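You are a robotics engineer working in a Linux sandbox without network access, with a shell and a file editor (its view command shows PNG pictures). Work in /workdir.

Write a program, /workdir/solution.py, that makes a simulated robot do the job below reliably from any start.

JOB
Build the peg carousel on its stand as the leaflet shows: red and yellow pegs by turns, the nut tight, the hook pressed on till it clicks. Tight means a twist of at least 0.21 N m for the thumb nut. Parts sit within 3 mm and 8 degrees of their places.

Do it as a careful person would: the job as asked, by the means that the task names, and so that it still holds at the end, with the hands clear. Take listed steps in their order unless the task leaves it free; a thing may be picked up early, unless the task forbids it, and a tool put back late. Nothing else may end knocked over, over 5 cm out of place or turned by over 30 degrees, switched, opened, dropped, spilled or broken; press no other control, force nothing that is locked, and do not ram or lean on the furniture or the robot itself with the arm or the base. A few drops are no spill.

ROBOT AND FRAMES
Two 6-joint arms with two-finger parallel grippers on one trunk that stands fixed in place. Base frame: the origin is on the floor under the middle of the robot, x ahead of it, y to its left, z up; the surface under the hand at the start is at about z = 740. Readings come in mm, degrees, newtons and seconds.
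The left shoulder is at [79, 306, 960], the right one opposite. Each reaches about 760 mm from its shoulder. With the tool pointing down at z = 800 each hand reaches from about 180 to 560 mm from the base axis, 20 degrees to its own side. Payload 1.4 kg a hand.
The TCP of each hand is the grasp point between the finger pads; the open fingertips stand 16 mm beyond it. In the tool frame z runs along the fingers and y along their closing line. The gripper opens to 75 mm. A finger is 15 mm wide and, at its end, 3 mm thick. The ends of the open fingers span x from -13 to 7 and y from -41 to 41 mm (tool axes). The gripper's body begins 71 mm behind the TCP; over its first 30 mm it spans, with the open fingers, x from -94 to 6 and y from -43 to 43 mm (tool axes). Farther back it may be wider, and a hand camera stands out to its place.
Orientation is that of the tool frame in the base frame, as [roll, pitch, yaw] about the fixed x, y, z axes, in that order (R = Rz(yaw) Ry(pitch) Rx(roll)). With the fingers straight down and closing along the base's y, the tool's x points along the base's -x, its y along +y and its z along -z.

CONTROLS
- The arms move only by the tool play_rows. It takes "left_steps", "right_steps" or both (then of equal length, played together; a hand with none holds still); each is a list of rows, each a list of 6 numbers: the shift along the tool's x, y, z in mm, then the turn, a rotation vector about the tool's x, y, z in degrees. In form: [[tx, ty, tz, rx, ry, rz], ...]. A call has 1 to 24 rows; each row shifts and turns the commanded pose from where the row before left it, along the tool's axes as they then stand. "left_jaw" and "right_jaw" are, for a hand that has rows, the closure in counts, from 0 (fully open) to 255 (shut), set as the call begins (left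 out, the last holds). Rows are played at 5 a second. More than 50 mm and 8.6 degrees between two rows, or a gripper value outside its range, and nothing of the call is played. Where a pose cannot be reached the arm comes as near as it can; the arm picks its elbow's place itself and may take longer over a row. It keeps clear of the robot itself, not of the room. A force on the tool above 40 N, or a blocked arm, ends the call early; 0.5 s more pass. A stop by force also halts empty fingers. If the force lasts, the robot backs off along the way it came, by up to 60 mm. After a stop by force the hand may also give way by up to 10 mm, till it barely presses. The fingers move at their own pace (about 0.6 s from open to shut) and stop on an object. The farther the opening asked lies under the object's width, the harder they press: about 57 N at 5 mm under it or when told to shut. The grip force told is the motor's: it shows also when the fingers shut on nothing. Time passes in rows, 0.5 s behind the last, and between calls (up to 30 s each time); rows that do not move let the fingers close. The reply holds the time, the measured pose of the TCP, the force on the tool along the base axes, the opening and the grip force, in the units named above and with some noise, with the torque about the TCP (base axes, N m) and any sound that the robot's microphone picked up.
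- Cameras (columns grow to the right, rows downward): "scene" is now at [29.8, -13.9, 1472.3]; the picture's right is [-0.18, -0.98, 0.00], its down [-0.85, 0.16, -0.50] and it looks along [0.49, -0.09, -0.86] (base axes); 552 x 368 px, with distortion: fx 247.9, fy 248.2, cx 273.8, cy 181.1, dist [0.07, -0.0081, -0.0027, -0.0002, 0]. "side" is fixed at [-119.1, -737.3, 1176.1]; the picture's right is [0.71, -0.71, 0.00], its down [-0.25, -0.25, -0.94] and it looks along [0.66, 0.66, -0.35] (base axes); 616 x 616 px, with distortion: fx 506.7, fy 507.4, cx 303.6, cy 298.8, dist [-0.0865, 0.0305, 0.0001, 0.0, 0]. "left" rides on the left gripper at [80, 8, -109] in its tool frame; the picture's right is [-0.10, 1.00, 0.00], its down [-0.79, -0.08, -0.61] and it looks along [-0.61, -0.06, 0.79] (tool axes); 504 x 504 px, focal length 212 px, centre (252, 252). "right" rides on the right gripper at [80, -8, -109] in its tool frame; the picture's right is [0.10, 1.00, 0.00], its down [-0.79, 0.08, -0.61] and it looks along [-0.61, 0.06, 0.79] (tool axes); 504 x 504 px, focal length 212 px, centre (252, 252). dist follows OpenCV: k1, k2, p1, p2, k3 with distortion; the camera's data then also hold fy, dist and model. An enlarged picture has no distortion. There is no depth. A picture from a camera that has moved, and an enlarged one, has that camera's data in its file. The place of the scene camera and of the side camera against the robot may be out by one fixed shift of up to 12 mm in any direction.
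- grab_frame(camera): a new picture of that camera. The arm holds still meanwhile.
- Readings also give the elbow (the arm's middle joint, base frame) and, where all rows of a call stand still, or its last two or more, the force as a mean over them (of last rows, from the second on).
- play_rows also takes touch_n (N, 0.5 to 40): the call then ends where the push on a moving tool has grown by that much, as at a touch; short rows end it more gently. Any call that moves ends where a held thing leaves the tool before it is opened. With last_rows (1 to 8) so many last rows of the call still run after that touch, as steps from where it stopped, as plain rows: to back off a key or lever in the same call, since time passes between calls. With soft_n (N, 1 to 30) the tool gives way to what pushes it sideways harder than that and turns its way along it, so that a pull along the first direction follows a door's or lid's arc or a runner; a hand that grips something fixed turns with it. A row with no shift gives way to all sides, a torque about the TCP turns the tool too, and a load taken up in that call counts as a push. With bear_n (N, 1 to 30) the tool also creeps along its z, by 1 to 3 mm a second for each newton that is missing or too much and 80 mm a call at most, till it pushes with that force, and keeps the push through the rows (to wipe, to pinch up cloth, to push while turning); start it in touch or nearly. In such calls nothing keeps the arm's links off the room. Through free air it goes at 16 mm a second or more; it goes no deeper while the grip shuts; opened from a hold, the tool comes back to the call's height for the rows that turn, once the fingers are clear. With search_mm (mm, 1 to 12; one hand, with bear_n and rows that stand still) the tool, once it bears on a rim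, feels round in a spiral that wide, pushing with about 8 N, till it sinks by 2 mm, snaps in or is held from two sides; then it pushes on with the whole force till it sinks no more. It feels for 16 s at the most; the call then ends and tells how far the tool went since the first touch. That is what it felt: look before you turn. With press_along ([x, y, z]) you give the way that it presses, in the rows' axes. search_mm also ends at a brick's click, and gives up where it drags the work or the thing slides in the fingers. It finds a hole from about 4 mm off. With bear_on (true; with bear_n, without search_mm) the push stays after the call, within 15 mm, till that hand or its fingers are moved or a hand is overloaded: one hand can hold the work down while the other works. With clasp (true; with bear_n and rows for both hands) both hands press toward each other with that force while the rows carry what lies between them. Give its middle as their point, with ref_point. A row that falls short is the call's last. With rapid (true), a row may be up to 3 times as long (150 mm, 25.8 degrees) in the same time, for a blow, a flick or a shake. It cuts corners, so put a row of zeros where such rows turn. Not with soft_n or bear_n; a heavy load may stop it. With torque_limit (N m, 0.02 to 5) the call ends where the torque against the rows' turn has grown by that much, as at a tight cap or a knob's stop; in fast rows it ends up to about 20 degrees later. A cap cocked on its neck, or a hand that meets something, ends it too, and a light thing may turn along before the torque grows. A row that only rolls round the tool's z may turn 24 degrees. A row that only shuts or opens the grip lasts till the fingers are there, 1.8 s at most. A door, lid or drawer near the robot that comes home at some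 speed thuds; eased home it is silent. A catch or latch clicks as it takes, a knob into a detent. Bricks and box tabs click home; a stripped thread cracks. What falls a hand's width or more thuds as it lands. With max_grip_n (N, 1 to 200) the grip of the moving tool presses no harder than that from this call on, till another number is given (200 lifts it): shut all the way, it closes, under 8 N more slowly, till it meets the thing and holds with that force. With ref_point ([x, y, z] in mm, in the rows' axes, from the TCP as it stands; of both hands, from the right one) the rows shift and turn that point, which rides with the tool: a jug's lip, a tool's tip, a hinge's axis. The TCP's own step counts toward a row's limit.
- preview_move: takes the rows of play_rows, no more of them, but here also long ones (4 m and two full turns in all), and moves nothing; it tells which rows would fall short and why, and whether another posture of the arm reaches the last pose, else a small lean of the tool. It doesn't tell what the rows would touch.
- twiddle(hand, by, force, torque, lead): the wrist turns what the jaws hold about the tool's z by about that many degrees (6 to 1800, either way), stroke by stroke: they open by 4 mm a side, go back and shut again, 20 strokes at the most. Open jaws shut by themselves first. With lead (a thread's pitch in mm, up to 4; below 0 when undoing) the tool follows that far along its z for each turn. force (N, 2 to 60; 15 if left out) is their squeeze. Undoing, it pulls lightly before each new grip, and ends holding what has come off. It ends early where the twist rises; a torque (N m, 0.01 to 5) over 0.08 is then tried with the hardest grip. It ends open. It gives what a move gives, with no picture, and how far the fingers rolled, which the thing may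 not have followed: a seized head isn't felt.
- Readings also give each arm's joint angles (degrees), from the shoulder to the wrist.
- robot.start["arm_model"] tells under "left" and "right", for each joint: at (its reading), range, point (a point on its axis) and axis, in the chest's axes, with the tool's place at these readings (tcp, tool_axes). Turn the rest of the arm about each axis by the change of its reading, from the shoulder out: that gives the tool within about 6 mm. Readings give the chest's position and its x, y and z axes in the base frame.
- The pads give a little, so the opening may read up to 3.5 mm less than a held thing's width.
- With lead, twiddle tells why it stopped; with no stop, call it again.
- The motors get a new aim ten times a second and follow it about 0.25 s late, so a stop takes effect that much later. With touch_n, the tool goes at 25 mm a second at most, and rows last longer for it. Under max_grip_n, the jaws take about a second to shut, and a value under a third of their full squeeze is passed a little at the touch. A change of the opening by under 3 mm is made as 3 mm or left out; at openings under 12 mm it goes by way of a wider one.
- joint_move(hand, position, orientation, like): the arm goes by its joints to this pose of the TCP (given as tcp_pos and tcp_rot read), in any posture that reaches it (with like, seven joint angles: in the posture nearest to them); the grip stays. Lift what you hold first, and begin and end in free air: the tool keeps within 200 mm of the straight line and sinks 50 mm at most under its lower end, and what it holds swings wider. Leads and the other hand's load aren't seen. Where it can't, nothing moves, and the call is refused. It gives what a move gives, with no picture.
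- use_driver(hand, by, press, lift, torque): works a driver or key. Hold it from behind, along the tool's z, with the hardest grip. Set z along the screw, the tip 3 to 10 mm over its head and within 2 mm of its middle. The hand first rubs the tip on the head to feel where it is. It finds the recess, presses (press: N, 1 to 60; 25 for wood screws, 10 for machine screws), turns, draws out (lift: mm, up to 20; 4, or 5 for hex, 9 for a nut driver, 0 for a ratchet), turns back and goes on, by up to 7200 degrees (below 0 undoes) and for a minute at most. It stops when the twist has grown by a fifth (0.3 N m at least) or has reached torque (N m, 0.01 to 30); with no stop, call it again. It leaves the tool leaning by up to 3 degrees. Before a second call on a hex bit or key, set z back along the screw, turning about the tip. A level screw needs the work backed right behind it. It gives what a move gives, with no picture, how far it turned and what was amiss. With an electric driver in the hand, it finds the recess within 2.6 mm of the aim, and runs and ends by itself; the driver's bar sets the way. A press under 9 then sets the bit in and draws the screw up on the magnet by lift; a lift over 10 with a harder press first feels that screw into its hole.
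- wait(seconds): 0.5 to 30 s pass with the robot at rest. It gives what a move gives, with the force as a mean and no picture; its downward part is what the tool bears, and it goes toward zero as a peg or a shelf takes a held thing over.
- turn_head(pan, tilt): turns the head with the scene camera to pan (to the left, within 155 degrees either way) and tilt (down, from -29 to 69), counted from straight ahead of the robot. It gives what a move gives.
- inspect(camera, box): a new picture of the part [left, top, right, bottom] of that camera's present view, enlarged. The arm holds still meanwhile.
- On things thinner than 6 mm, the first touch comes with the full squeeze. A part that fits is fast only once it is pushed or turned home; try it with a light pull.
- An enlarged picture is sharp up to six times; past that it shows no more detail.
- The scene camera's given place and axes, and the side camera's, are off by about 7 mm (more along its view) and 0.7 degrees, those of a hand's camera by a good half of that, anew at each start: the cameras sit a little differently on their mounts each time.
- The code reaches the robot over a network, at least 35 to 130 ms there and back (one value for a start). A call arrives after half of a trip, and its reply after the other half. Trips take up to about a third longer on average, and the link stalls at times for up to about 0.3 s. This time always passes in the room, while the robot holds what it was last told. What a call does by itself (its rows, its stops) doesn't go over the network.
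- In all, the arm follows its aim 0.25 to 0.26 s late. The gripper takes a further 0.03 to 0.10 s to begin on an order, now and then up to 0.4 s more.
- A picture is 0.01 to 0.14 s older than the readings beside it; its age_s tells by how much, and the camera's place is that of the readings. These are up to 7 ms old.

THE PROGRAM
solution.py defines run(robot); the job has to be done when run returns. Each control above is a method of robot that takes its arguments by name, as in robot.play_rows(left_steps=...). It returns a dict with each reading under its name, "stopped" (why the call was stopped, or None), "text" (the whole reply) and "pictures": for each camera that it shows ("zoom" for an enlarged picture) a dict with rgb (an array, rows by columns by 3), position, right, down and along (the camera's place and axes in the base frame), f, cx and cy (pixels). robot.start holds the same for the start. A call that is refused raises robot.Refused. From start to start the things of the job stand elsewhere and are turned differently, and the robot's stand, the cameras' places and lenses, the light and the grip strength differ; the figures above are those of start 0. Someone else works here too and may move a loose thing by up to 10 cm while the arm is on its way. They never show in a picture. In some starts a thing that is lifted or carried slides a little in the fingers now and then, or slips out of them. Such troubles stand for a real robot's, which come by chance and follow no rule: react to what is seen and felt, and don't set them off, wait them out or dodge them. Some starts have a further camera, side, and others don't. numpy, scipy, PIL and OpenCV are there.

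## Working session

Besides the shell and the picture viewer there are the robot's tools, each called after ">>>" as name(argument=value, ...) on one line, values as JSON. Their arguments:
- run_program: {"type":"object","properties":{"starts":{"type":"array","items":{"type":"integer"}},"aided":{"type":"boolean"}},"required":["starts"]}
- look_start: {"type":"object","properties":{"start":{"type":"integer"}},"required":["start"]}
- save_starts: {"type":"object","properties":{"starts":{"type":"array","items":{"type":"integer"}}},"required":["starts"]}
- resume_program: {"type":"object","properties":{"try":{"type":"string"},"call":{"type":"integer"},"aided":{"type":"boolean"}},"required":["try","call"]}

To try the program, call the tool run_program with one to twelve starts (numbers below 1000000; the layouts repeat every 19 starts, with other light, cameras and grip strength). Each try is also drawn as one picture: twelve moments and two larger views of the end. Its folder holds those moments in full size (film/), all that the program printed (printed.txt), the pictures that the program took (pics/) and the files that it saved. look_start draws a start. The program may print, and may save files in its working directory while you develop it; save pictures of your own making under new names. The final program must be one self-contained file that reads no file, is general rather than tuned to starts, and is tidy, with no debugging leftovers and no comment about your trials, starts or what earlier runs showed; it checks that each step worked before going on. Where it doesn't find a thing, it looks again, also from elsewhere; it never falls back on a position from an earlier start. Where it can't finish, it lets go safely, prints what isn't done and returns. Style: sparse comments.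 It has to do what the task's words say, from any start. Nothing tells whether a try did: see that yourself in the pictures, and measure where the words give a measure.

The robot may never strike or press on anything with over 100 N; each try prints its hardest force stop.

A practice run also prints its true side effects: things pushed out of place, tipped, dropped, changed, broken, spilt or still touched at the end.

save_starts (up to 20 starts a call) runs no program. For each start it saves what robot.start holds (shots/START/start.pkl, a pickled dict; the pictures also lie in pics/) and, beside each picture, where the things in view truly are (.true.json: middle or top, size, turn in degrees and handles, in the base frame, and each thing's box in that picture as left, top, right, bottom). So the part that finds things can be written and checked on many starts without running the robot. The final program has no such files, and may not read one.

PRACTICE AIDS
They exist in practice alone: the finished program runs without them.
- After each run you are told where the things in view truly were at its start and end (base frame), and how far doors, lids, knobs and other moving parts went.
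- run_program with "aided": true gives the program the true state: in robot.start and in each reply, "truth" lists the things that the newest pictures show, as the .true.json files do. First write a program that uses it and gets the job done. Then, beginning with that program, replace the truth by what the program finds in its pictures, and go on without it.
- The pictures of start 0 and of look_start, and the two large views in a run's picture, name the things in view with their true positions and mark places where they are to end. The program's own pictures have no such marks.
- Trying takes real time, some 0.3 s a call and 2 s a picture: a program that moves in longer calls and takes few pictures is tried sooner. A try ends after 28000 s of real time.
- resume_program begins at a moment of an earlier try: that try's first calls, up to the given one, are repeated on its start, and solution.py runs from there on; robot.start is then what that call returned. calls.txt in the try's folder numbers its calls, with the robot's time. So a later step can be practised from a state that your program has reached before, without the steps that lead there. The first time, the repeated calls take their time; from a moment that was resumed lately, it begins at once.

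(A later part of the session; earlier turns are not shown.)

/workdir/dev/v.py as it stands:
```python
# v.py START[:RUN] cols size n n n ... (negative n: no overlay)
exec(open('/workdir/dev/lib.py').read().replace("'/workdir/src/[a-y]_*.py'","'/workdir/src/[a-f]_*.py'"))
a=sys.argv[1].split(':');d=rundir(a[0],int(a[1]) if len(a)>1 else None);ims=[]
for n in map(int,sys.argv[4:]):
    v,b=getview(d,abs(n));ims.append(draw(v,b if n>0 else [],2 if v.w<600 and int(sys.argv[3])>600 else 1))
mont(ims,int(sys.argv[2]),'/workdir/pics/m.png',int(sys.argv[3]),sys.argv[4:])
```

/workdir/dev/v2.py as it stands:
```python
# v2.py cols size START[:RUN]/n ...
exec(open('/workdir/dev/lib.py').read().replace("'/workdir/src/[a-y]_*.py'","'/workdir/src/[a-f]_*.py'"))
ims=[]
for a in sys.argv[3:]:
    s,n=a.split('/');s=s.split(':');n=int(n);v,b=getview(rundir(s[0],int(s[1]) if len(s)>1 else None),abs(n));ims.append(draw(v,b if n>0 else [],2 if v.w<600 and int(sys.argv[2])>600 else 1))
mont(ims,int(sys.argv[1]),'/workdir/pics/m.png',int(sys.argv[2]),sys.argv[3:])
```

```bash
cd /workdir; grep -v "travel\|STATE\|plan " runs/022_start5/out.txt | cut -c1-190 | head -150
```

```text
13 10s hub [ 0.18  0.    0.    0.   -0.    0.08] [0.95 1.21] 
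13 10s survey [('cover', [162.0, -296.0, 7.0]), ('hook', [39.0, -124.0, 8.0]), ('red', [-81.0, -338.0, 32.0]), ('red', [-63.0, -150.0, 32.0]), ('red', [-16.0, -256.0, 32.0]), ('yellow', [-10
15 24s mount left [ 2.86 -2.09 11.23  0.04  0.08 -0.27] 0.89  [v002]
17 28s look left sup 0.89 n 627 tries 0 doubt 36 [10.39 11.46 -6.82 -0.59 -0.51  1.29]  [v003]
19 32s look left sup 0.81 n 476 tries 0 doubt 8 [ 0.66 -1.69 -1.02 -0.43  0.27 -0.3 ]  [v004]
22 39s look left sup 0.87 n 654 tries 0 doubt 5 [ 0.94  2.31 -0.39  0.43  0.24 -0.07]  [v005]
25 48s mount right [-1.77  0.16  4.87  0.05 -0.05  0.15] 0.93  [v006]
27 52s look right sup 0.82 n 526 tries 0 doubt 41 [10.54  7.57 -5.32 -0.38  0.58 -0.06]  [v007]
30 59s look right sup 0.75 n 527 tries 0 doubt 8 [ 4.27  3.17 -1.44  0.48 -0.09  0.01]  [v008]
32 62s look right sup 0.71 n 541 tries 0 doubt 6 [-0.05 -0.28 -1.99 -0.02  0.32 -0.05]  [v009]
37 86s look left sup 0.79 n 397 tries 0 doubt 6 [ 0.22  1.   -2.21 -0.41 -0.29  0.31]  [v010]
38 86s examine arm mean 0.88 sup 0.92 [-1.41  0.41  0.35  2.35  1.39  0.05]  [v011]
44 93s refit arm [0.81 0.07] [ 0.76  0.41  0.05 -0.48 -0.08  0.12]  [v012]
45 94s grip width 11.3 of 12.0 [ 0.11 -0.14 -0.28  0.61  0.03 -0.1 ] 
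47 96s held arm ['0.93'] [ 0.08  0.15  0.24  0.   -0.08  0.06]  [v013]
49 100s look left sup 0.86 n 558 tries 0 doubt 4 [-0.44  1.71 -0.61  0.22  0.12 -0.33]  [v014]
50 100s held arm ['0.91'] [-0.02 -0.    0.47 -0.32 -0.16 -0.04]  [v015]
50 100s hub [ 0.13  0.   -0.    0.    0.    0.06] [1.   0.81] 
57 108s enter ('arm', 90) left 0.6 [ 0.19 -0.15 -0.07 -0.04  0.06  0.13] [ 0.46 -0.11  3.35 -0.03 -0.09 -0.09] [0.  0.2 2.5] 
58 108s down [-0.25 -0.16 -0.63 -0.05  0.1  -0.03] [-0.7  0.1  1. ] 
61 112s look left sup 0.86 n 748 tries 0 doubt 3 [ 1.14  0.38 -0.56  0.09 -0.01  0.02]  [v016]
62 112s sits ('arm', 90) [-0.11  0.19 -0.41  0.12  0.83 -0.12] [0.86 0.08] 
65 124s look left sup 0.85 n 211 tries 0 doubt 5 [-0.47 -1.67 -0.81 -0.21  0.06 -0.02]  [v017]
66 124s examine arm mean 0.90 sup 0.90 [-0.22  0.98 -2.06  0.64  3.02 -0.  ]  [v018]
73 132s refit arm [0.76 0.01] [-0.41 -0.37  0.59 -0.69 -0.25  0.14]  [v019]
74 133s grip width 11.4 of 12.0 [ 0.44  0.35 -0.81  0.5   0.4  -0.13] 
76 135s held arm ['0.90'] [-0.34  0.2  -0.34 -0.31  0.34  0.04]  [v020]
79 142s look left sup 0.82 n 635 tries 0 doubt 5 [ 0.87  0.21 -0.32  0.25 -0.01 -0.27]  [v021]
80 142s held arm ['0.91'] [ 0.16 -0.13 -0.21 -0.41 -0.03  0.1 ]  [v022]
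80 142s hub [ 0.11 -0.2  -0.   -0.    0.    0.19] [0.72 0.09] 
90 152s enter ('arm', 150) left 1.0 [ 0.11  0.35 -0.03 -0.01  0.04  0.09] [ 2.07 -0.1   7.64 -0.13 -0.47  0.09] [-0.2  1.3  3.5] 
92 153s look left sup 0.83 n 580 tries 0 doubt 2 [ 0.41  0.05 -0.37  0.01 -0.07 -0.02]  [v023]
93 153s held arm ['0.92'] [ 0.27 -0.08  0.05 -0.35 -2.03 -0.04]  [v024]
93 153s hub [ 0.07 -0.33  0.    0.   -0.    0.19] [0.71 0.17] 
102 162s enter ('arm', 150) left 0.6 [ 0.   -0.2  -0.33  0.04  0.18 -0.04] [0.23 0.61 2.54 0.03 0.12 0.14] [ 0.7 -0.5  0.3] 
103 163s down [ 0.41  0.6  -0.67 -0.04 -0.19  0.09] [-0.7 -0.2  2.1] 
106 166s look left sup 0.85 n 918 tries 0 doubt 3 [ 0.74 -0.31 -0.3   0.02 -0.14  0.03]  [v025]
107 166s sits ('arm', 150) [-0.38  0.67 -0.25  1.32 -1.42  0.3 ] [0.92 0.03] 
111 180s look left sup 0.87 n 257 tries 0 doubt 4 [ 0.08 -1.06 -0.9  -0.25 -0.01 -0.04]  [v026]
112 180s examine arm mean 0.89 sup 0.89 [ 0.6   1.39 -2.18  0.76  0.86  0.24]  [v027]
116 186s refit arm [0.82 0.01] [ 0.13 -0.44  0.62 -0.34 -0.63 -0.11]  [v028]
117 187s grip width 11.2 of 12.0 [-0.47 -0.49 -0.02  0.22  0.96 -0.06] 
119 188s held arm ['0.91'] [-0.67  0.24 -0.44 -0.36  0.23  0.13]  [v029]
121 192s look left sup 0.88 n 721 tries 0 doubt 4 [ 0.06  1.19 -0.02  0.55 -0.03 -0.13]  [v030]
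122 192s held arm ['0.90'] [-0.01 -0.16 -0.21 -0.24  0.08  0.18]  [v031]
122 192s hub [ 0.15  0.03 -0.   -0.   -0.    0.09] [0.74 0.19] 
125 197s enter ('arm', 210) left 0.6 [-0.15  0.04 -0.56  0.14 -0.05 -0.06] [-0.09 -0.99  2.98 -0.33  0.09  0.06] [-0.8  0.1  2. ] 
126 198s down [ 0.08 -0.08  0.04  0.05 -0.08  0.03] [ 2.5 -0.2  0.9] 
129 201s look left sup 0.89 n 968 tries 0 doubt 3 [ 0.04 -0.3  -0.42  0.    0.12 -0.05]  [v032]
130 201s sits ('arm', 210) [-0.17  0.22 -0.34  1.66  0.75  0.11] [0.9  0.08] 
133 210s look left sup 0.95 n 644 tries 0 doubt 4 [ 0.33 -0.66 -0.66 -0.13 -0.03 -0.03]  [v033]
134 210s examine arm mean 0.89 sup 0.89 [-0.21  0.44  0.85  0.58  1.12 -0.04]  [v034]
141 218s refit arm [0.82 0.06] [ 0.15  0.24  0.2  -0.3   0.01  0.01]  [v035]
142 220s grip width 11.1 of 12.0 [ 0.6  -0.83 -0.56  0.29 -0.05 -0.02] 
144 222s held arm ['0.90'] [ 0.12  0.1   0.3   0.18 -0.22  0.21]  [v036]
146 226s look left sup 0.89 n 603 tries 0 doubt 4 [-0.59  0.41 -0.81  0.22  0.11 -0.01]  [v037]
147 226s held arm ['0.67'] [ 0.52  0.28 -1.68  0.08 -0.04  0.05]  [v038]
147 226s hub [ 0.12 -0.03  0.01  0.   -0.    0.15] [0.9  0.43] 
159 238s enter ('arm', 330) left 3.8 [-1.33  0.19  0.18  0.07  0.2  -0.09] [-0.7   1.06  2.61  0.17  0.23 -0.15] [ 2.2 -1.4  3. ] 
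160 239s down [-0.9   0.79  2.42  0.18  0.24 -0.07] [-1.2  1.2  4.3] 
163 242s look left sup 0.88 n 834 tries 0 doubt 3 [-0.14 -0.31 -0.7   0.07 -0.    0.06]  [v039]
164 242s sits ('arm', 330) [-0.03  0.35 -0.4   0.55 -0.3   0.11] [0.81 0.02] 
167 251s look left sup 0.77 n 238 tries 0 doubt 4 [-0.32 -1.29  0.54 -0.21  0.02 -0.1 ]  [v040]
168 251s examine arm mean 0.87 sup 0.88 [-0.33  2.09  1.55 -0.08 -1.14  0.45]  [v041]
172 257s refit arm [0.74 0.06] [ 0.87 -0.16 -0.07  0.12 -0.27 -0.07]  [v042]
173 258s grip width 11.3 of 12.0 [-1.7  -0.39  0.61 -0.19  0.45  0.06] 
175 260s held arm ['0.89'] [ 0.06 -0.06 -0.63 -0.24  0.14  0.21]  [v043]
177 266s look left sup 0.83 n 901 tries 0 doubt 4 [-0.71 -0.52 -1.24  0.07  0.01 -0.03]  [v044]
178 266s held arm ['0.94'] [-0.04 -0.05  0.17 -0.38  0.04 -0.02]  [v045]
178 266s hub [ 0.09 -0.06  0.01 -0.    0.    0.05] [0.98 0.19] 
184 273s enter ('arm', 270) left 0.7 [-0.13  0.23  0.08  0.03 -0.04 -0.02] [ 2.13 -1.07  8.88 -0.24 -0.51 -0.02] [-0.1 -1.3  3.8] 
186 274s look left sup 0.80 n 865 tries 0 doubt 2 [ 0.3  -0.6  -0.47 -0.04 -0.   -0.12]  [v046]
187 274s held arm ['0.89'] [-0.08 -0.28  0.14 -0.42  0.28  0.27]  [v047]
187 274s hub [-0.03  0.06  0.01 -0.   -0.   -0.12] [0.89 0.21] 
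193 280s enter ('arm', 270) left 0.8 [ 0.18  0.27 -0.09  0.1   0.06 -0.07] [ 0.19 -0.47  2.25 -0.16 -0.03 -0.03] [ 0.5 -0.8  1.6] 
194 281s down [ 0.71 -0.47 -0.7  -0.13 -0.09 -0.1 ] [-0.2 -0.2  4.9] 
197 284s look left sup 0.85 n 1094 tries 0 doubt 3 [ 0.06 -0.3  -0.81 -0.05 -0.07 -0.18]  [v048]
198 284s sits ('arm', 270) [ 0.18 -0.75 -0.38  0.29 -0.88  0.16] [0.88 0.07] 
202 298s look left sup 0.87 n 97 tries 0 doubt 4 [-0.62 -0.34 -1.6  -0.04 -0.01  0.05]  [v049]
203 298s examine arm mean 0.56 sup 0.64 [ 1.89  0.1  -0.47  2.29 -1.38 -0.47]  [v050]
209 305s refit arm [0.43 0.08] [ 0.88 -0.1   0.07 -1.08  1.16 -0.19]  [v051]
210 306s grip width 11.1 of 12.0 [-0.93 -0.02 -0.04  1.14 -0.92  0.35] 
212 310s held arm ['0.76'] [1.84 0.1  1.59 0.14 2.59 0.22]  [v052]
215 319s look left sup 0.74 n 629 tries 1 doubt 4 [-0.65  1.64  2.28 -0.16  0.09  0.23]  [v053]
215 319s held arm ['0.74'] [ 0.17  0.05 -0.02 -0.03  0.14  0.  ]  [v054]
222 341s look left sup 0.80 n 500 tries 0 doubt 4 [ 0.41  0.88  0.33 -0.16 -0.06 -0.11]  [v055]
223 341s examine arm mean 0.69 sup 0.73 [ 1.07 -5.21 -0.25 -0.82  0.79 -0.66]  [v056]
229 347s refit arm [0.61 0.01] [-0.84 -0.45 -0.1  -0.42 -0.74 -0.29]  [v057]
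230 349s grip width 11.1 of 12.0 [ 2.4   0.9  -0.32  0.55  0.52  0.22] 
232 350s held arm ['0.85'] [0.12 0.39 0.59 0.13 1.58 0.24]  [v058]
234 356s look left sup 0.93 n 949 tries 0 doubt 4 [-0.42  0.41  0.09  0.21 -0.   -0.22]  [v059]
235 356s held arm ['0.79'] [-0.1  -0.2   0.6   0.09 -0.22  0.05]  [v060]
235 356s hub [ 0.07  0.11  0.01  0.    0.   -0.2 ] [0.95 0.04] 
243 365s enter ('arm', 30) left 0.7 [ 0.   -0.26  0.21  0.02  0.02 -0.02] [ 3.4   0.56  8.41 -0.17 -0.7   0.19] [ 2.9 -1.4  4.7] 
245 366s look left sup 0.89 n 937 tries 0 doubt 2 [ 0.1   0.1  -0.17 -0.02  0.03 -0.12]  [v061]
246 366s held arm ['0.67'] [-0.28  0.07 -0.79 -0.12  0.63 -0.02]  [v062]
246 366s hub [ 0.18  0.19  0.01  0.   -0.   -0.31] [0.9  0.02] 
258 377s enter ('arm', 30) left 1.0 [-0.36  0.15 -0.32 -0.    0.16 -0.03] [-0.74  0.11  5.02 -0.01  0.1  -0.04] [ 0.2 -0.4  1.8] 
259 378s down [-0.75  0.04  1.3  -0.03  0.05 -0.01] [ 1.9 -0.3  4.7] 
262 381s look left sup 0.91 n 1155 tries 0 doubt 3 [ 0.04 -0.18 -0.2   0.08 -0.04 -0.17]  [v063]
263 381s sits ('arm', 30) [-0.05  0.21 -0.09  0.57  0.59 -0.09] [0.82 0.09] 
269 398s look right sup 0.78 n 298 tries 0 doubt 7 [ 3.24  2.99  0.83  0.4  -0.05  0.1 ]  [v064]
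270 398s examine cover mean 0.74 sup 0.91 [-0.75  0.32 -1.47 -0.72  5.09 -1.52]  [v065]
280 408s refit cover [0.7  0.06] [-0.54  0.71  0.16 -0.07 -0.09  0.14]  [v066]
281 409s grip width 28.9 of 30.0 [ 2.77 -0.68  1.9   0.6  -1.07 -0.18] 
283 411s held cover ['0.81'] [-1.16  0.04  0.41 -0.04  0.07  0.06]  [v067]
286 420s look right sup 0.67 n 978 tries 4 doubt 5 [ 2.77  0.18 -5.23 -0.58 -0.48  0.17]  [v068]
287 420s held cover ['0.71'] [-0.43 -0.04 -0.93 -0.06  3.13  0.06]  [v069]
287 420s hub [ 0.31  0.36  0.    0.   -0.   -0.12] [0.31 0.14] 
295 429s enter ('cover', 0) left 0.9 [ 0.39  0.28 -0.52 -0.02  0.02 -0.19] [ 2.49  3.87 38.64  1.08 -0.92  0.17] [1.  2.2 1.9] 
297 430s look right sup 0.62 n 904 tries 4 doubt 3 [ 0.7   0.42 -2.08 -0.22 -0.19  0.08]  [v070]
298 430s held cover ['0.65'] [ 0.12 -0.18 -0.4   0.06  0.68 -0.01]  [v071]
298 430s hub [ 0.2   0.21  0.    0.    0.   -0.34] [0.3  0.18] 
310 442s enter ('cover', 0) left 1.0 [-0.08 -0.45 -0.74 -0.11  0.   -0.05] [-0.02 -0.35 35.74  0.06 -0.1  -0.06] [-0.6 -1.7  2.7] 
312 444s look right sup 0.63 n 946 tries 4 doubt 2 [ 0.08 -0.13 -0.38 -0.03 -0.04 -0.  ]  [v072]
313 444s held cover ['0.64'] [ 1.08  0.05  1.68  0.05  3.46 -0.1 ]  [v073]
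313 444s hub [ 0.22 -0.19 -0.   -0.    0.   -0.21] [0.29 0.19] 
316 449s enter ('cover', 0) left 0.9 [-0.22  0.41  0.83 -0.03  0.06  0.11] [ 0.56 -0.26 35.27 -0.16 -0.17 -0.14] [-0.8 -0.7  3. ] 
317 452s down [10.07 12.97 31.95  4.5  -3.3  -0.34] [-0.9 -1.9  5.6] 
320 455s look right sup 0.60 n 917 tries 4 doubt 4 [ 1.51  1.09 -4.48 -0.52 -0.35  0.14]  [v074]
321 455s sits ('cover', 0) [-0.05  0.11  0.07  0.69  0.1   0.  ] [0.08 0.06] 
321 455s TROUBLE a cover does not sit 
332 466s hub [ 0.04 -0.21 -0.   -0.   -0.    0.06] [0.87 0.55] 
332 466s sits ('cover', 0) [-0.02 -0.15 -0.05  0.01 -0.21 -0.03] [0.1  0.06] 
332 466s sits ('arm', 150) [-0.3   0.21 -0.13  0.33 -0.36  0.16] [0.9  0.11] 
332 466s sits ('arm', 210) [-0.4   0.16 -0.18  0.63 -0.3  -0.29] [0.95 0.02] 
332 466s sits ('arm', 270) [-0.02 -0.22 -0.14  0.27 -0.21 -0.07] [0.92 0.14] 
332 466s sits ('arm', 90) [-0.08  0.02 -0.14 -0.45 -0.25 -0.14] [0.94 0.1 ] 
332 466s sits ('arm', 330) [0.02 0.2  0.   0.64 0.02 0.17] [0.9  0.24] 
332 466s sits ('arm', 30) [-0.28  0.06 -0.19 -0.11  0.08  0.17] [0.58 0.04] 
332 466s survey [('hook', [39.0, -124.0, 7.0]), ('red', [-81.0, -338.0, 32.0]), ('red', [-63.0, -150.0, 32.0]), ('red', [-16.0, -256.0, 32.0]), ('yellow', [-104.0, -146.0, 32.0]), ('yellow',
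332 466s TROUBLE no cover is seen 
341 466s hub [ 0.1  -0.18  0.   -0.   -0.    0.08] [0.71 0.24] 
341 466s sits ('arm', 150) [-0.32  0.2  -0.14  0.41 -0.5   0.1 ] [0.92 0.1 ] 
341 466s sits ('arm', 210) [-0.53  0.13 -0.27  0.45 -0.18 -0.29] [0.96 0.02] 
341 466s sits ('arm', 270) [-0.05 -0.23 -0.18  0.32 -0.31 -0.12] [0.94 0.12] 
341 466s sits ('arm', 90) [-0.06 -0.   -0.15 -0.44 -0.37 -0.08] [0.86 0.09] 
341 466s sits ('arm', 330) [-0.1   0.2  -0.07  0.57 -0.15  0.08] [0.8  0.19] 
341 466s sits ('arm', 30) [-0.2  -0.15 -0.21 -0.13  0.11  0.4 ] [0.5  0.04] 
341 466s survey [('hook', [39.0, -124.0, 7.0]), ('red', [-81.0, -338.0, 32.0]), ('red', [-63.0, -150.0, 32.0]), ('red', [-16.0, -256.0, 32.0]), ('yellow', [-104.0, -146.0, 32.0]), ('yellow',
341 466s TROUBLE no cover is seen 
350 466s hub [ 0.11 -0.18  0.   -0.   -0.    0.1 ] [0.71 0.24] 
350 466s sits ('arm', 150) [-0.32  0.22 -0.13  0.42 -0.49  0.09] [0.92 0.1 ] 
350 466s sits ('arm', 210) [-0.55  0.15 -0.28  0.45 -0.18 -0.31] [0.95 0.02] 
350 466s sits ('arm', 270) [-0.08 -0.23 -0.19  0.32 -0.29 -0.11] [0.94 0.12] 
350 466s sits ('arm', 90) [-0.05  0.01 -0.14 -0.45 -0.37 -0.1 ] [0.86 0.08] 
350 466s sits ('arm', 330) [-0.1   0.17 -0.08  0.57 -0.12  0.07] [0.79 0.19] 
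350 466s sits ('arm', 30) [-0.23 -0.07 -0.2  -0.14  0.14  0.25] [0.5  0.04] 
350 466s survey [('hook', [39.0, -124.0, 7.0]), ('red', [-81.0, -338.0, 32.0]), ('red', [-63.0, -150.0, 32.0]), ('red', [-16.0, -256.0, 32.0]), ('yellow', [-104.0, -146.0, 32.0]), ('yellow',
350 466s TROUBLE no cover is seen 
```

```bash
cd /workdir; export OMP_NUM_THREADS=1; python3 dev/v.py 5:22 4 480 67 68 69 71 -69 73 72 74 && echo ok
```

```text
ok
```

View /workdir/pics/m.png

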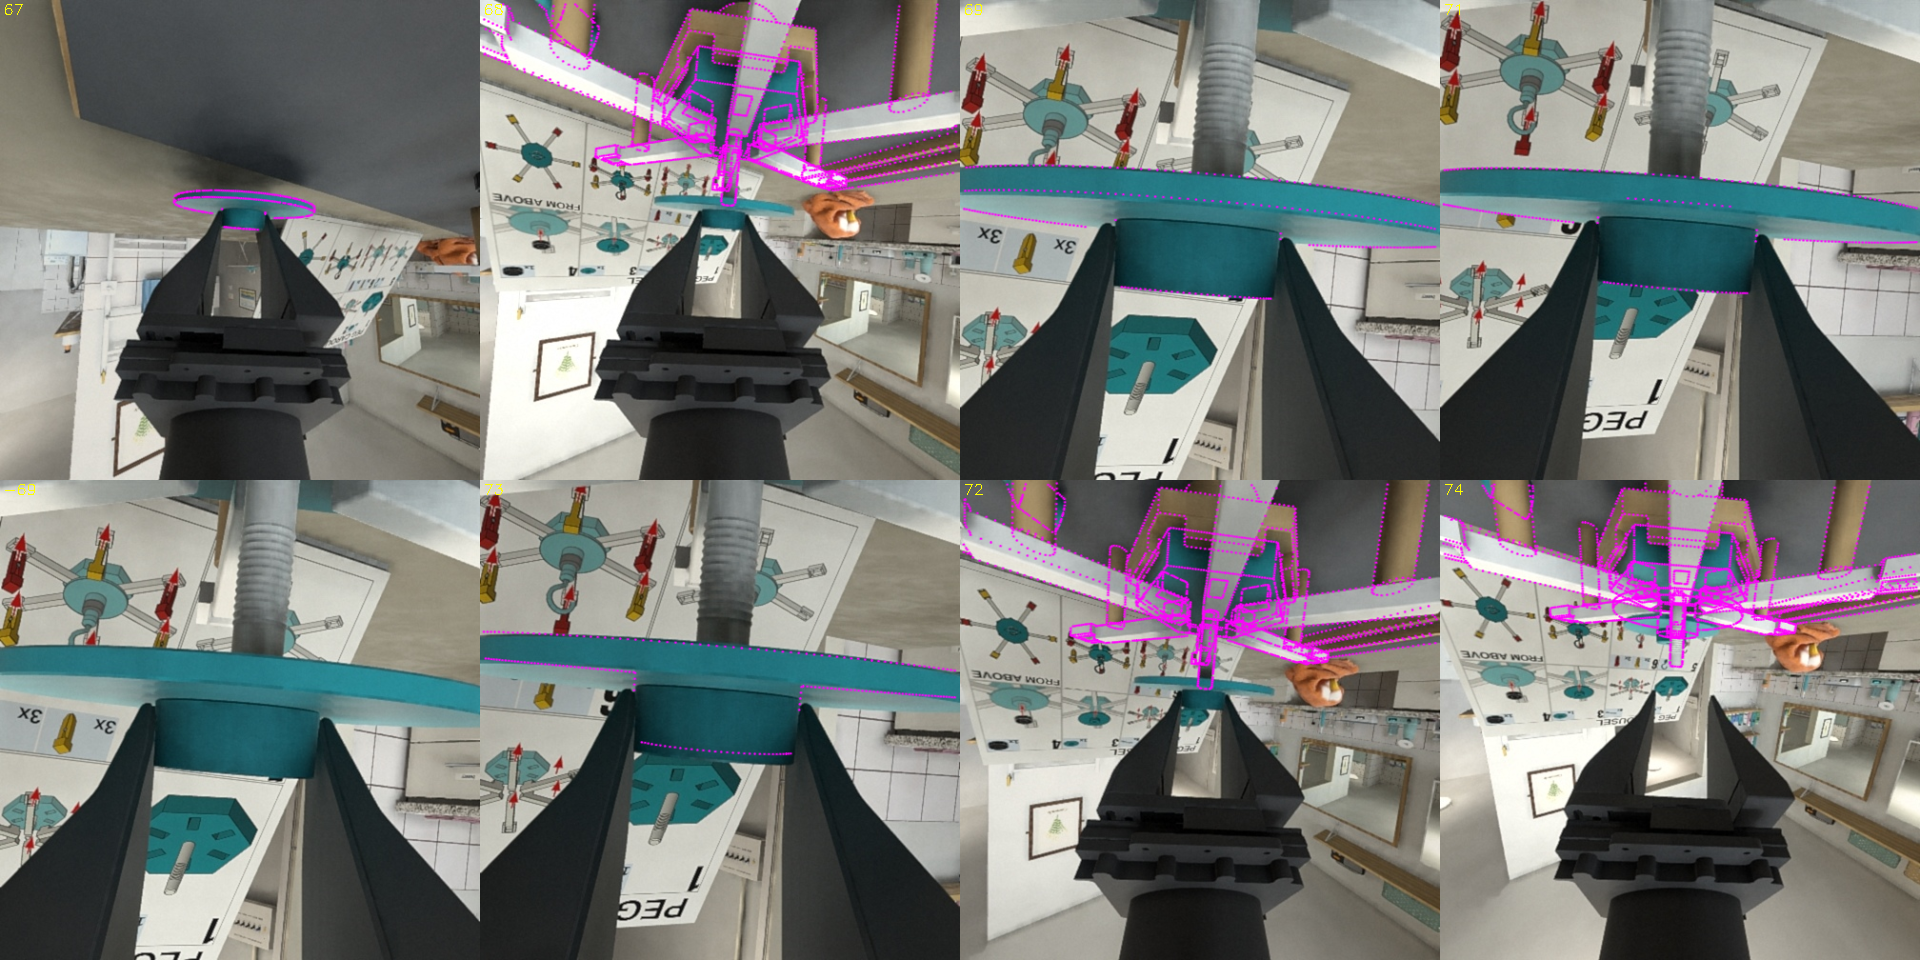

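```bash
cd /workdir; for s in 0 1 2 3 9 11 14 15 17; do echo "=== $s"; grep -n "TROUBLE\|!!" runs/022_start$s/out.txt | cut -c1-120 | awk '{k=$3" "$4" "$5" "$6" "$7; if (k!=p) print; p=k}' | head -14; done
```

```text
=== 0
96:163 261s TROUBLE a arm is not where it was 
189:272 464s !! play_rows stopped in row 15 (left hand): the arm was blocked (hand on something outside); the commanded 
190:272 464s TROUBLE stopped in row 15 (left hand): the arm was blocked (hand on something outside); the commanded pose 
207:300 507s TROUBLE the fingers missed a part 
222:321 542s !! play_rows None ['left hand out of reach, approached as far as the arm can: row 2 (row 2: the arm is stre
224:325 545s !! play_rows stopped in row 1 (left hand): the arm was blocked (hand on something outside); the commanded p
228:328 550s TROUBLE a arm does not come up 
230:329 552s !! play_rows stopped in row 7 (left hand): the arm was blocked; the commanded pose is now the measured one 
235:333 560s !! play_rows None ['heard: thud'] 
267:392 644s TROUBLE a arm is not where it was 
315:440 722s !! play_rows stopped in row 8 (left hand): the arm was blocked; the commanded pose is now the measured one 
316:440 722s TROUBLE stopped in row 8 (left hand): the arm was blocked; the commanded pose is now the measured one 
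329:455 744s TROUBLE a arm is not where it was 
=== 1
85:164 242s TROUBLE the fingers missed a part 
225:472 656s TROUBLE a arm does not go in 
403:722 1104s !! play_rows None ['right hand out of reach, approached as far as the arm can: row 19 (row 19: joint 4 at 
498:991 1437s TROUBLE the nut is not seen on the stud 
513:1012 1469s !! play_rows None ['right hand out of reach, approached as far as the arm can: row 1 (row 1: joint 1, 4 a
518:1016 1473s TROUBLE a arm is not where it was 
521:1017 1475s !! play_rows None ["right hand out of reach, approached as far as the arm can: row 6 (row 6: the arm woul
530:1037 1496s TROUBLE a arm is not where it was 
533:1038 1499s !! play_rows None ["right hand out of reach, approached as far as the arm can: row 8 (row 8: the arm woul
=== 2
109:195 303s !! play_rows stopped in row 1 (left hand): the arm was blocked (hand on something outside); the commanded p
177:267 441s TROUBLE a arm does not go in 
181:270 454s !! play_rows None ['left hand out of reach, approached as far as the arm can: row 20 (row 20: joint 4 at it
187:279 481s !! play_rows stopped in row 3 (left hand): the force on the tool passed its limit at 47 N (the readings are
253:351 622s TROUBLE a arm is not where it was 
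388:546 972s !! play_rows None ['left hand out of reach, approached as far as the arm can: row 2 (row 2: the arm is stre
441:706 1133s TROUBLE a arm does not go in 
461:738 1182s TROUBLE the fingers missed a part 
521:829 1312s TROUBLE a arm is not where it was 
537:854 1350s TROUBLE the fingers missed a part 
567:895 1415s TROUBLE a arm is not where it was 
583:922 1456s TROUBLE the fingers missed a part 
651:1032 1624s TROUBLE a arm is not where it was 
=== 3
80:136 198s TROUBLE a arm does not sit 
241:392 652s TROUBLE a arm is not where it was 
309:487 805s TROUBLE a cover does not sit 
327:502 847s TROUBLE a arm is not where it was 
=== 9
76:108 198s TROUBLE a arm is not where it was 
351:401 790s !! play_rows stopped in row 5 (left hand): the arm was blocked; the commanded pose is now the measured one 
356:406 795s TROUBLE a arm does not sit 
385:431 839s !! play_rows stopped in row 12 (left hand): the held thing left the tool; the commanded pose is now the mea
386:431 839s TROUBLE stopped in row 12 (left hand): the held thing left the tool; the commanded pose is now the measured
461:533 1013s TROUBLE the fingers missed a part 
537:738 1238s TROUBLE a arm does not go in 
571:800 1316s !! play_rows stopped in row 5 (left hand): the arm was blocked (hand on something outside); the commanded 
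630:857 1415s TROUBLE a arm does not go in 
=== 11
172:323 467s TROUBLE a cover does not sit 
189:343 492s TROUBLE a arm is not where it was 
=== 14
111:183 318s TROUBLE a arm does not sit 
178:289 491s TROUBLE a arm is not where it was 
259:410 680s TROUBLE a hand does not see what the other offers 
303:474 789s TROUBLE a arm is not where it was 
367:659 986s TROUBLE a arm does not go in 
421:748 1122s TROUBLE no free way 
483:841 1336s TROUBLE a arm is not where it was 
=== 15
93:150 224s TROUBLE a arm does not sit 
133:210 332s TROUBLE a arm is not where it was 
196:320 508s TROUBLE no arm is seen 
=== 17
69:123 188s !! play_rows None ['heard: thud'] 
167:280 408s !! play_rows None ['left hand out of reach, approached as far as the arm can: row 1 (row 1: joint 6 at its 
193:378 539s TROUBLE the nut is not seen on the stud 
290:586 780s TROUBLE no free way 
294:589 798s !! play_rows stopped in row 17 (left hand): the held thing left the tool; the commanded pose is now the mea
295:589 798s TROUBLE stopped in row 17 (left hand): the held thing left the tool; the commanded pose is now the measured
313:609 841s TROUBLE a arm is not where it was 
```

```bash
cd /workdir; show(){ echo "=== $1"; sed -n "$2p" runs/022_start$1/out.txt | grep -v "STATE" | cut -c1-175; }; show 0 84,96; show 1 72,85; show 3 66,80; show 9 66,76; show 14 96,111; show 15 76,93
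```

```text
=== 0
152 235s down [ 2.07  0.76  5.17  0.14 -0.52 -0.02] [-2.2 -1.5  6.7] 
155 238s look right sup 0.82 n 891 tries 0 doubt 3 [-0.71 -0.53 -0.64 -0.02 -0.    0.11]  [v039]
156 238s sits ('arm', 150) [ 1.89 -0.47  0.32 -3.66 -2.88 -0.31] [0.86 0.02] 
156 238s plan arm [143. 294.  10.]  left pass 4.1 cpu 1.0 
156 238s plan arm [-91. 265.   7.]  right fit 4.1 cpu 1.4 
156 238s plan arm [  2. 266.  16.]  left stop 4.1 cpu 1.6 
156 238s plan arm [ 84. 145.   7.]  left stop 4.5 cpu 0.7 
156 238s travel right 30 0.0 [-95. -10. 105.  80.   0.   0.] 
159 254s travel left 31 0.0 [-10.  50.  82.   7.  -1.   2.] 
162 261s look left sup 0.70 n 190 tries 0 doubt 5 [-1.34  0.2  -1.29 -0.05  0.08 -0.36]  [v040]
163 261s examine arm mean 0.97 sup 0.45 [366.87 -95.23   5.09   2.62  -3.27  50.52]  [v041]
163 261s TROUBLE a arm is not where it was 
=== 1
134 200s examine arm mean 0.85 sup 0.87 [ 1.33 -0.76 -0.29  4.32  3.07  2.42]  [v031]
141 208s refit arm [0.68 0.  ] [-0.29  0.6  -0.13  0.63  1.15 -0.18]  [v032]
142 209s grip width 10.2 of 11.6 [ 0.2  -1.08  0.84 -0.56 -1.13  0.14] 
144 211s held arm ['0.92'] [-0.39  0.15  0.14  0.58  0.06  0.41]  [v033]
144 211s plan arm held  left pass 2.4 cpu 0.5 
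144 211s travel left 31 -0.5 [-13.  21. 121.  12.  39. -50.] 
147 220s look left sup 0.72 n 759 tries 0 doubt 6 [-1.95  2.04  1.56  0.26  0.    0.1 ]  [v034]
147 220s held arm ['0.95'] [-0.09 -0.05  0.36  0.52  0.13  0.36]  [v035]
148 221s travel right 31 0.0 [ 30.  24. 111.  10. -42.  23.] 
151 228s look right sup 0.71 n 589 tries 0 doubt 5 [-1.07 -1.68 -0.24 -0.69  0.16 -0.15]  [v036]
152 228s offer 0.72 [-0.74 -0.04 -0.61  0.24  0.26  0.06]  [v037]
156 232s offer 0.72 [-0.27  0.38  0.29  0.26  0.3   0.01]  [v038]
162 238s grip width 20.4 of 12.0 [ 0.21 -0.45 -0.12 -0.25 -0.1   0.09] 
164 242s TROUBLE the fingers missed a part 
=== 3
117 176s held arm ['0.89'] [-0.07  0.04  0.06  0.09 -0.28 -0.12]  [v029]
117 176s plan arm held  left fit 1.0 cpu 0.0 
117 176s travel left 23 1.0 [-33.  56.  57.  30.   0.  -4.] 
119 182s look left sup 0.92 n 520 tries 0 doubt 4 [-0.58  0.37 -1.12  0.19  0.17 -0.22]  [v030]
120 182s held arm ['0.54'] [ 3.13 -0.68 -0.41 -0.53 -1.49 -1.12]  [v031]
120 182s hub [ 0.34 -0.03  0.01 -0.01  0.   -0.02] [0.86 0.57] 
126 189s enter ('arm', 330) left 1.0 [-0.33 -0.34  0.6  -0.06  0.12 -0.02] [ 3.16 -2.23  8.15 -0.52 -0.74  0.04] [ 2.2 -2.7  2.1] 
128 190s look left sup 0.86 n 496 tries 0 doubt 3 [-0.18 -0.53 -0.94  0.03  0.06 -0.  ]  [v032]
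129 190s held arm ['0.53'] [-2.75  0.71 -0.35  0.42  1.84  1.33]  [v033]
129 190s hub [ 0.39 -0.05  0.02 -0.   -0.    0.09] [0.76 0.55] 
131 193s enter ('arm', 330) left 0.9 [-0.33 -0.06 -0.6   0.22  0.2  -0.06] [ 2.64 -1.68  7.34 -0.43 -0.82 -0.03] [-2.2  0.2  2.6] 
132 195s down [ 5.17 -3.27  7.32 -0.89 -1.44 -0.09] [ 1.8 -0.9  4.4] 
135 198s look left sup 0.86 n 707 tries 0 doubt 4 [-0.3   0.82 -0.89  0.21  0.08 -0.13]  [v034]
136 198s sits ('arm', 330) [ 0.01 -0.15  0.2  -0.38 -0.15  0.43] [0.35 0.02] 
136 198s TROUBLE a arm does not sit 
=== 9
101 181s plan arm [-73. 262.  17.]  left fit 1.0 cpu 1.5 
102 188s travel left 15 -2.7 [13. 40. 93. 47. 48. 94.] 
104 191s look left sup 0.69 n 462 tries 0 doubt 5 [ 1.59 -0.84  0.21  0.11 -0.08  0.23]  [v030]
105 191s examine arm mean 0.42 sup 0.54 [  1.7  -33.09  -9.63  -5.45  -0.53   4.95]  [v031]
105 191s replan 33.9 7.4 inf [ 0.  0. 30.] 
105 191s plan arm [-71. 229.   7.]  left fit 1.2 cpu 0.7 
105 191s travel left 4 -6.5 [  8.  37. 103.  29.  53.  79.] 
107 198s look left sup 0.73 n 447 tries 0 doubt 4 [ 0.04  0.01 -0.23  0.1   0.25  0.11]  [v032]
108 198s examine arm mean 0.31 sup 0.33 [ 5.84 -5.51 -1.72  0.52 -1.36 -1.11]  [v033]
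108 198s TROUBLE a arm is not where it was 
=== 14
152 286s travel left 15 -0.5 [16. 43. 95. 40. 54. 79.] 
154 290s look left sup 0.78 n 457 tries 1 doubt 5 [ 0.33  0.42  2.04 -0.53 -0.1   0.05]  [v040]
155 290s examine arm mean 0.71 sup 0.81 [-2.04  2.6   1.92 -1.36 -0.61 -1.19]  [v041]
163 298s refit arm [0.59 0.01] [ 0.09  0.09  0.23 -0.03 -0.25  0.29]  [v042]
164 299s grip width 11.5 of 12.0 [-0.67 -0.33 -0.74 -0.03  0.52 -0.19] 
166 301s held arm ['0.84'] [-0.45 -0.03  0.52  0.01  0.53  0.31]  [v043]
166 301s plan arm held  left fit 0.9 cpu 0.0 
166 301s travel left 13 -0.5 [-19.  66.  39.  58.  42.  62.] 
168 305s look left sup 0.77 n 635 tries 0 doubt 4 [ 0.28 -0.09 -1.66 -0.01  0.22  0.01]  [v044]
169 305s held arm ['0.74'] [-0.05  0.09  0.72 -0.23 -0.65  0.  ]  [v045]
169 305s hub [ 0.19 -0.37  0.    0.   -0.   -0.07] [0.65 1.05] 
178 314s enter ('arm', 90) left 0.8 [ 0.13  0.15  0.79  0.03  0.11 -0.01] [ 0.95 -1.91  5.44 -0.64 -0.29 -0.17] [ 5.1 -0.7  2.7] 
179 315s down [ 1.04 -2.9   4.92 -0.95 -0.36 -0.26] [-1.   0.9  3.1] 
182 318s look left sup 0.66 n 800 tries 4 doubt 3 [ 0.39 -0.27 -0.69 -0.25  0.23 -0.08]  [v046]
183 318s sits ('arm', 90) [ 0.49  0.04 -0.03 -0.18 -0.12 -0.07] [0.21 0.  ] 
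183 318s TROUBLE a arm does not sit 
=== 15
126 190s plan arm [-44. 265.  15.]  left fit 1.1 cpu 1.0 
127 195s travel left 10 -7.3 [ 18.  42.  81.  61.  13. 107.] 
129 198s look left sup 0.78 n 284 tries 0 doubt 4 [ 0.47  0.18  0.31 -0.01 -0.2  -0.05]  [v033]
130 198s examine arm mean 0.76 sup 0.73 [-0.04 -1.37 -0.74  2.34 -2.95 -0.29]  [v034]
134 204s refit arm [0.57 0.04] [ 0.1  -0.04  0.32  0.06  0.18 -0.07]  [v035]
135 206s grip width 11.3 of 12.0 [-1.38  0.36 -0.84 -0.07  0.25  0.01] 
137 208s held arm ['0.72'] [ 0.07 -0.04 -0.26 -0.12 -0.54 -0.08]  [v036]
137 208s plan arm held  left fit 0.4 cpu 0.0 
137 208s travel left 18 1.0 [-27.  56.  52.  65.  12.  61.] 
139 213s look left sup 0.79 n 697 tries 0 doubt 4 [-0.76  0.27 -0.54  0.22  0.15 -0.22]  [v037]
140 213s held arm ['0.70'] [-0.2  -0.02  0.36  0.07  0.02  0.08]  [v038]
140 213s hub [ 0.38 -0.3  -0.   -0.    0.01 -0.09] [0.88 0.51] 
145 219s enter ('arm', 270) left 0.7 [ 0.23 -0.2  -0.49 -0.02  0.07 -0.03] [ 2.56 -0.94  6.7  -0.26 -0.67  0.04] [-1.2 -0.4  5.5] 
146 220s down [ 3.02 -1.36  5.3  -0.39 -0.81  0.03] [-1.9  1.7  4.7] 
149 224s look left sup 0.70 n 865 tries 0 doubt 2 [-0.5   0.2  -0.88  0.11  0.04  0.  ]  [v039]
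150 224s sits ('arm', 270) [ 0.86  0.19 -0.3   0.13  0.53 -0.75] [0.11 0.01] 
150 224s TROUBLE a arm does not sit 
```

```bash
cd /workdir; export OMP_NUM_THREADS=1; python3 dev/v2.py 4 480 0:22/39 0:22/41 1:22/37 1:22/38 3:22/31 3:22/34 9:22/31 9:22/33 14:22/45 14:22/46 15:22/38 15:22/39 && echo ok
```

```text
ok
```

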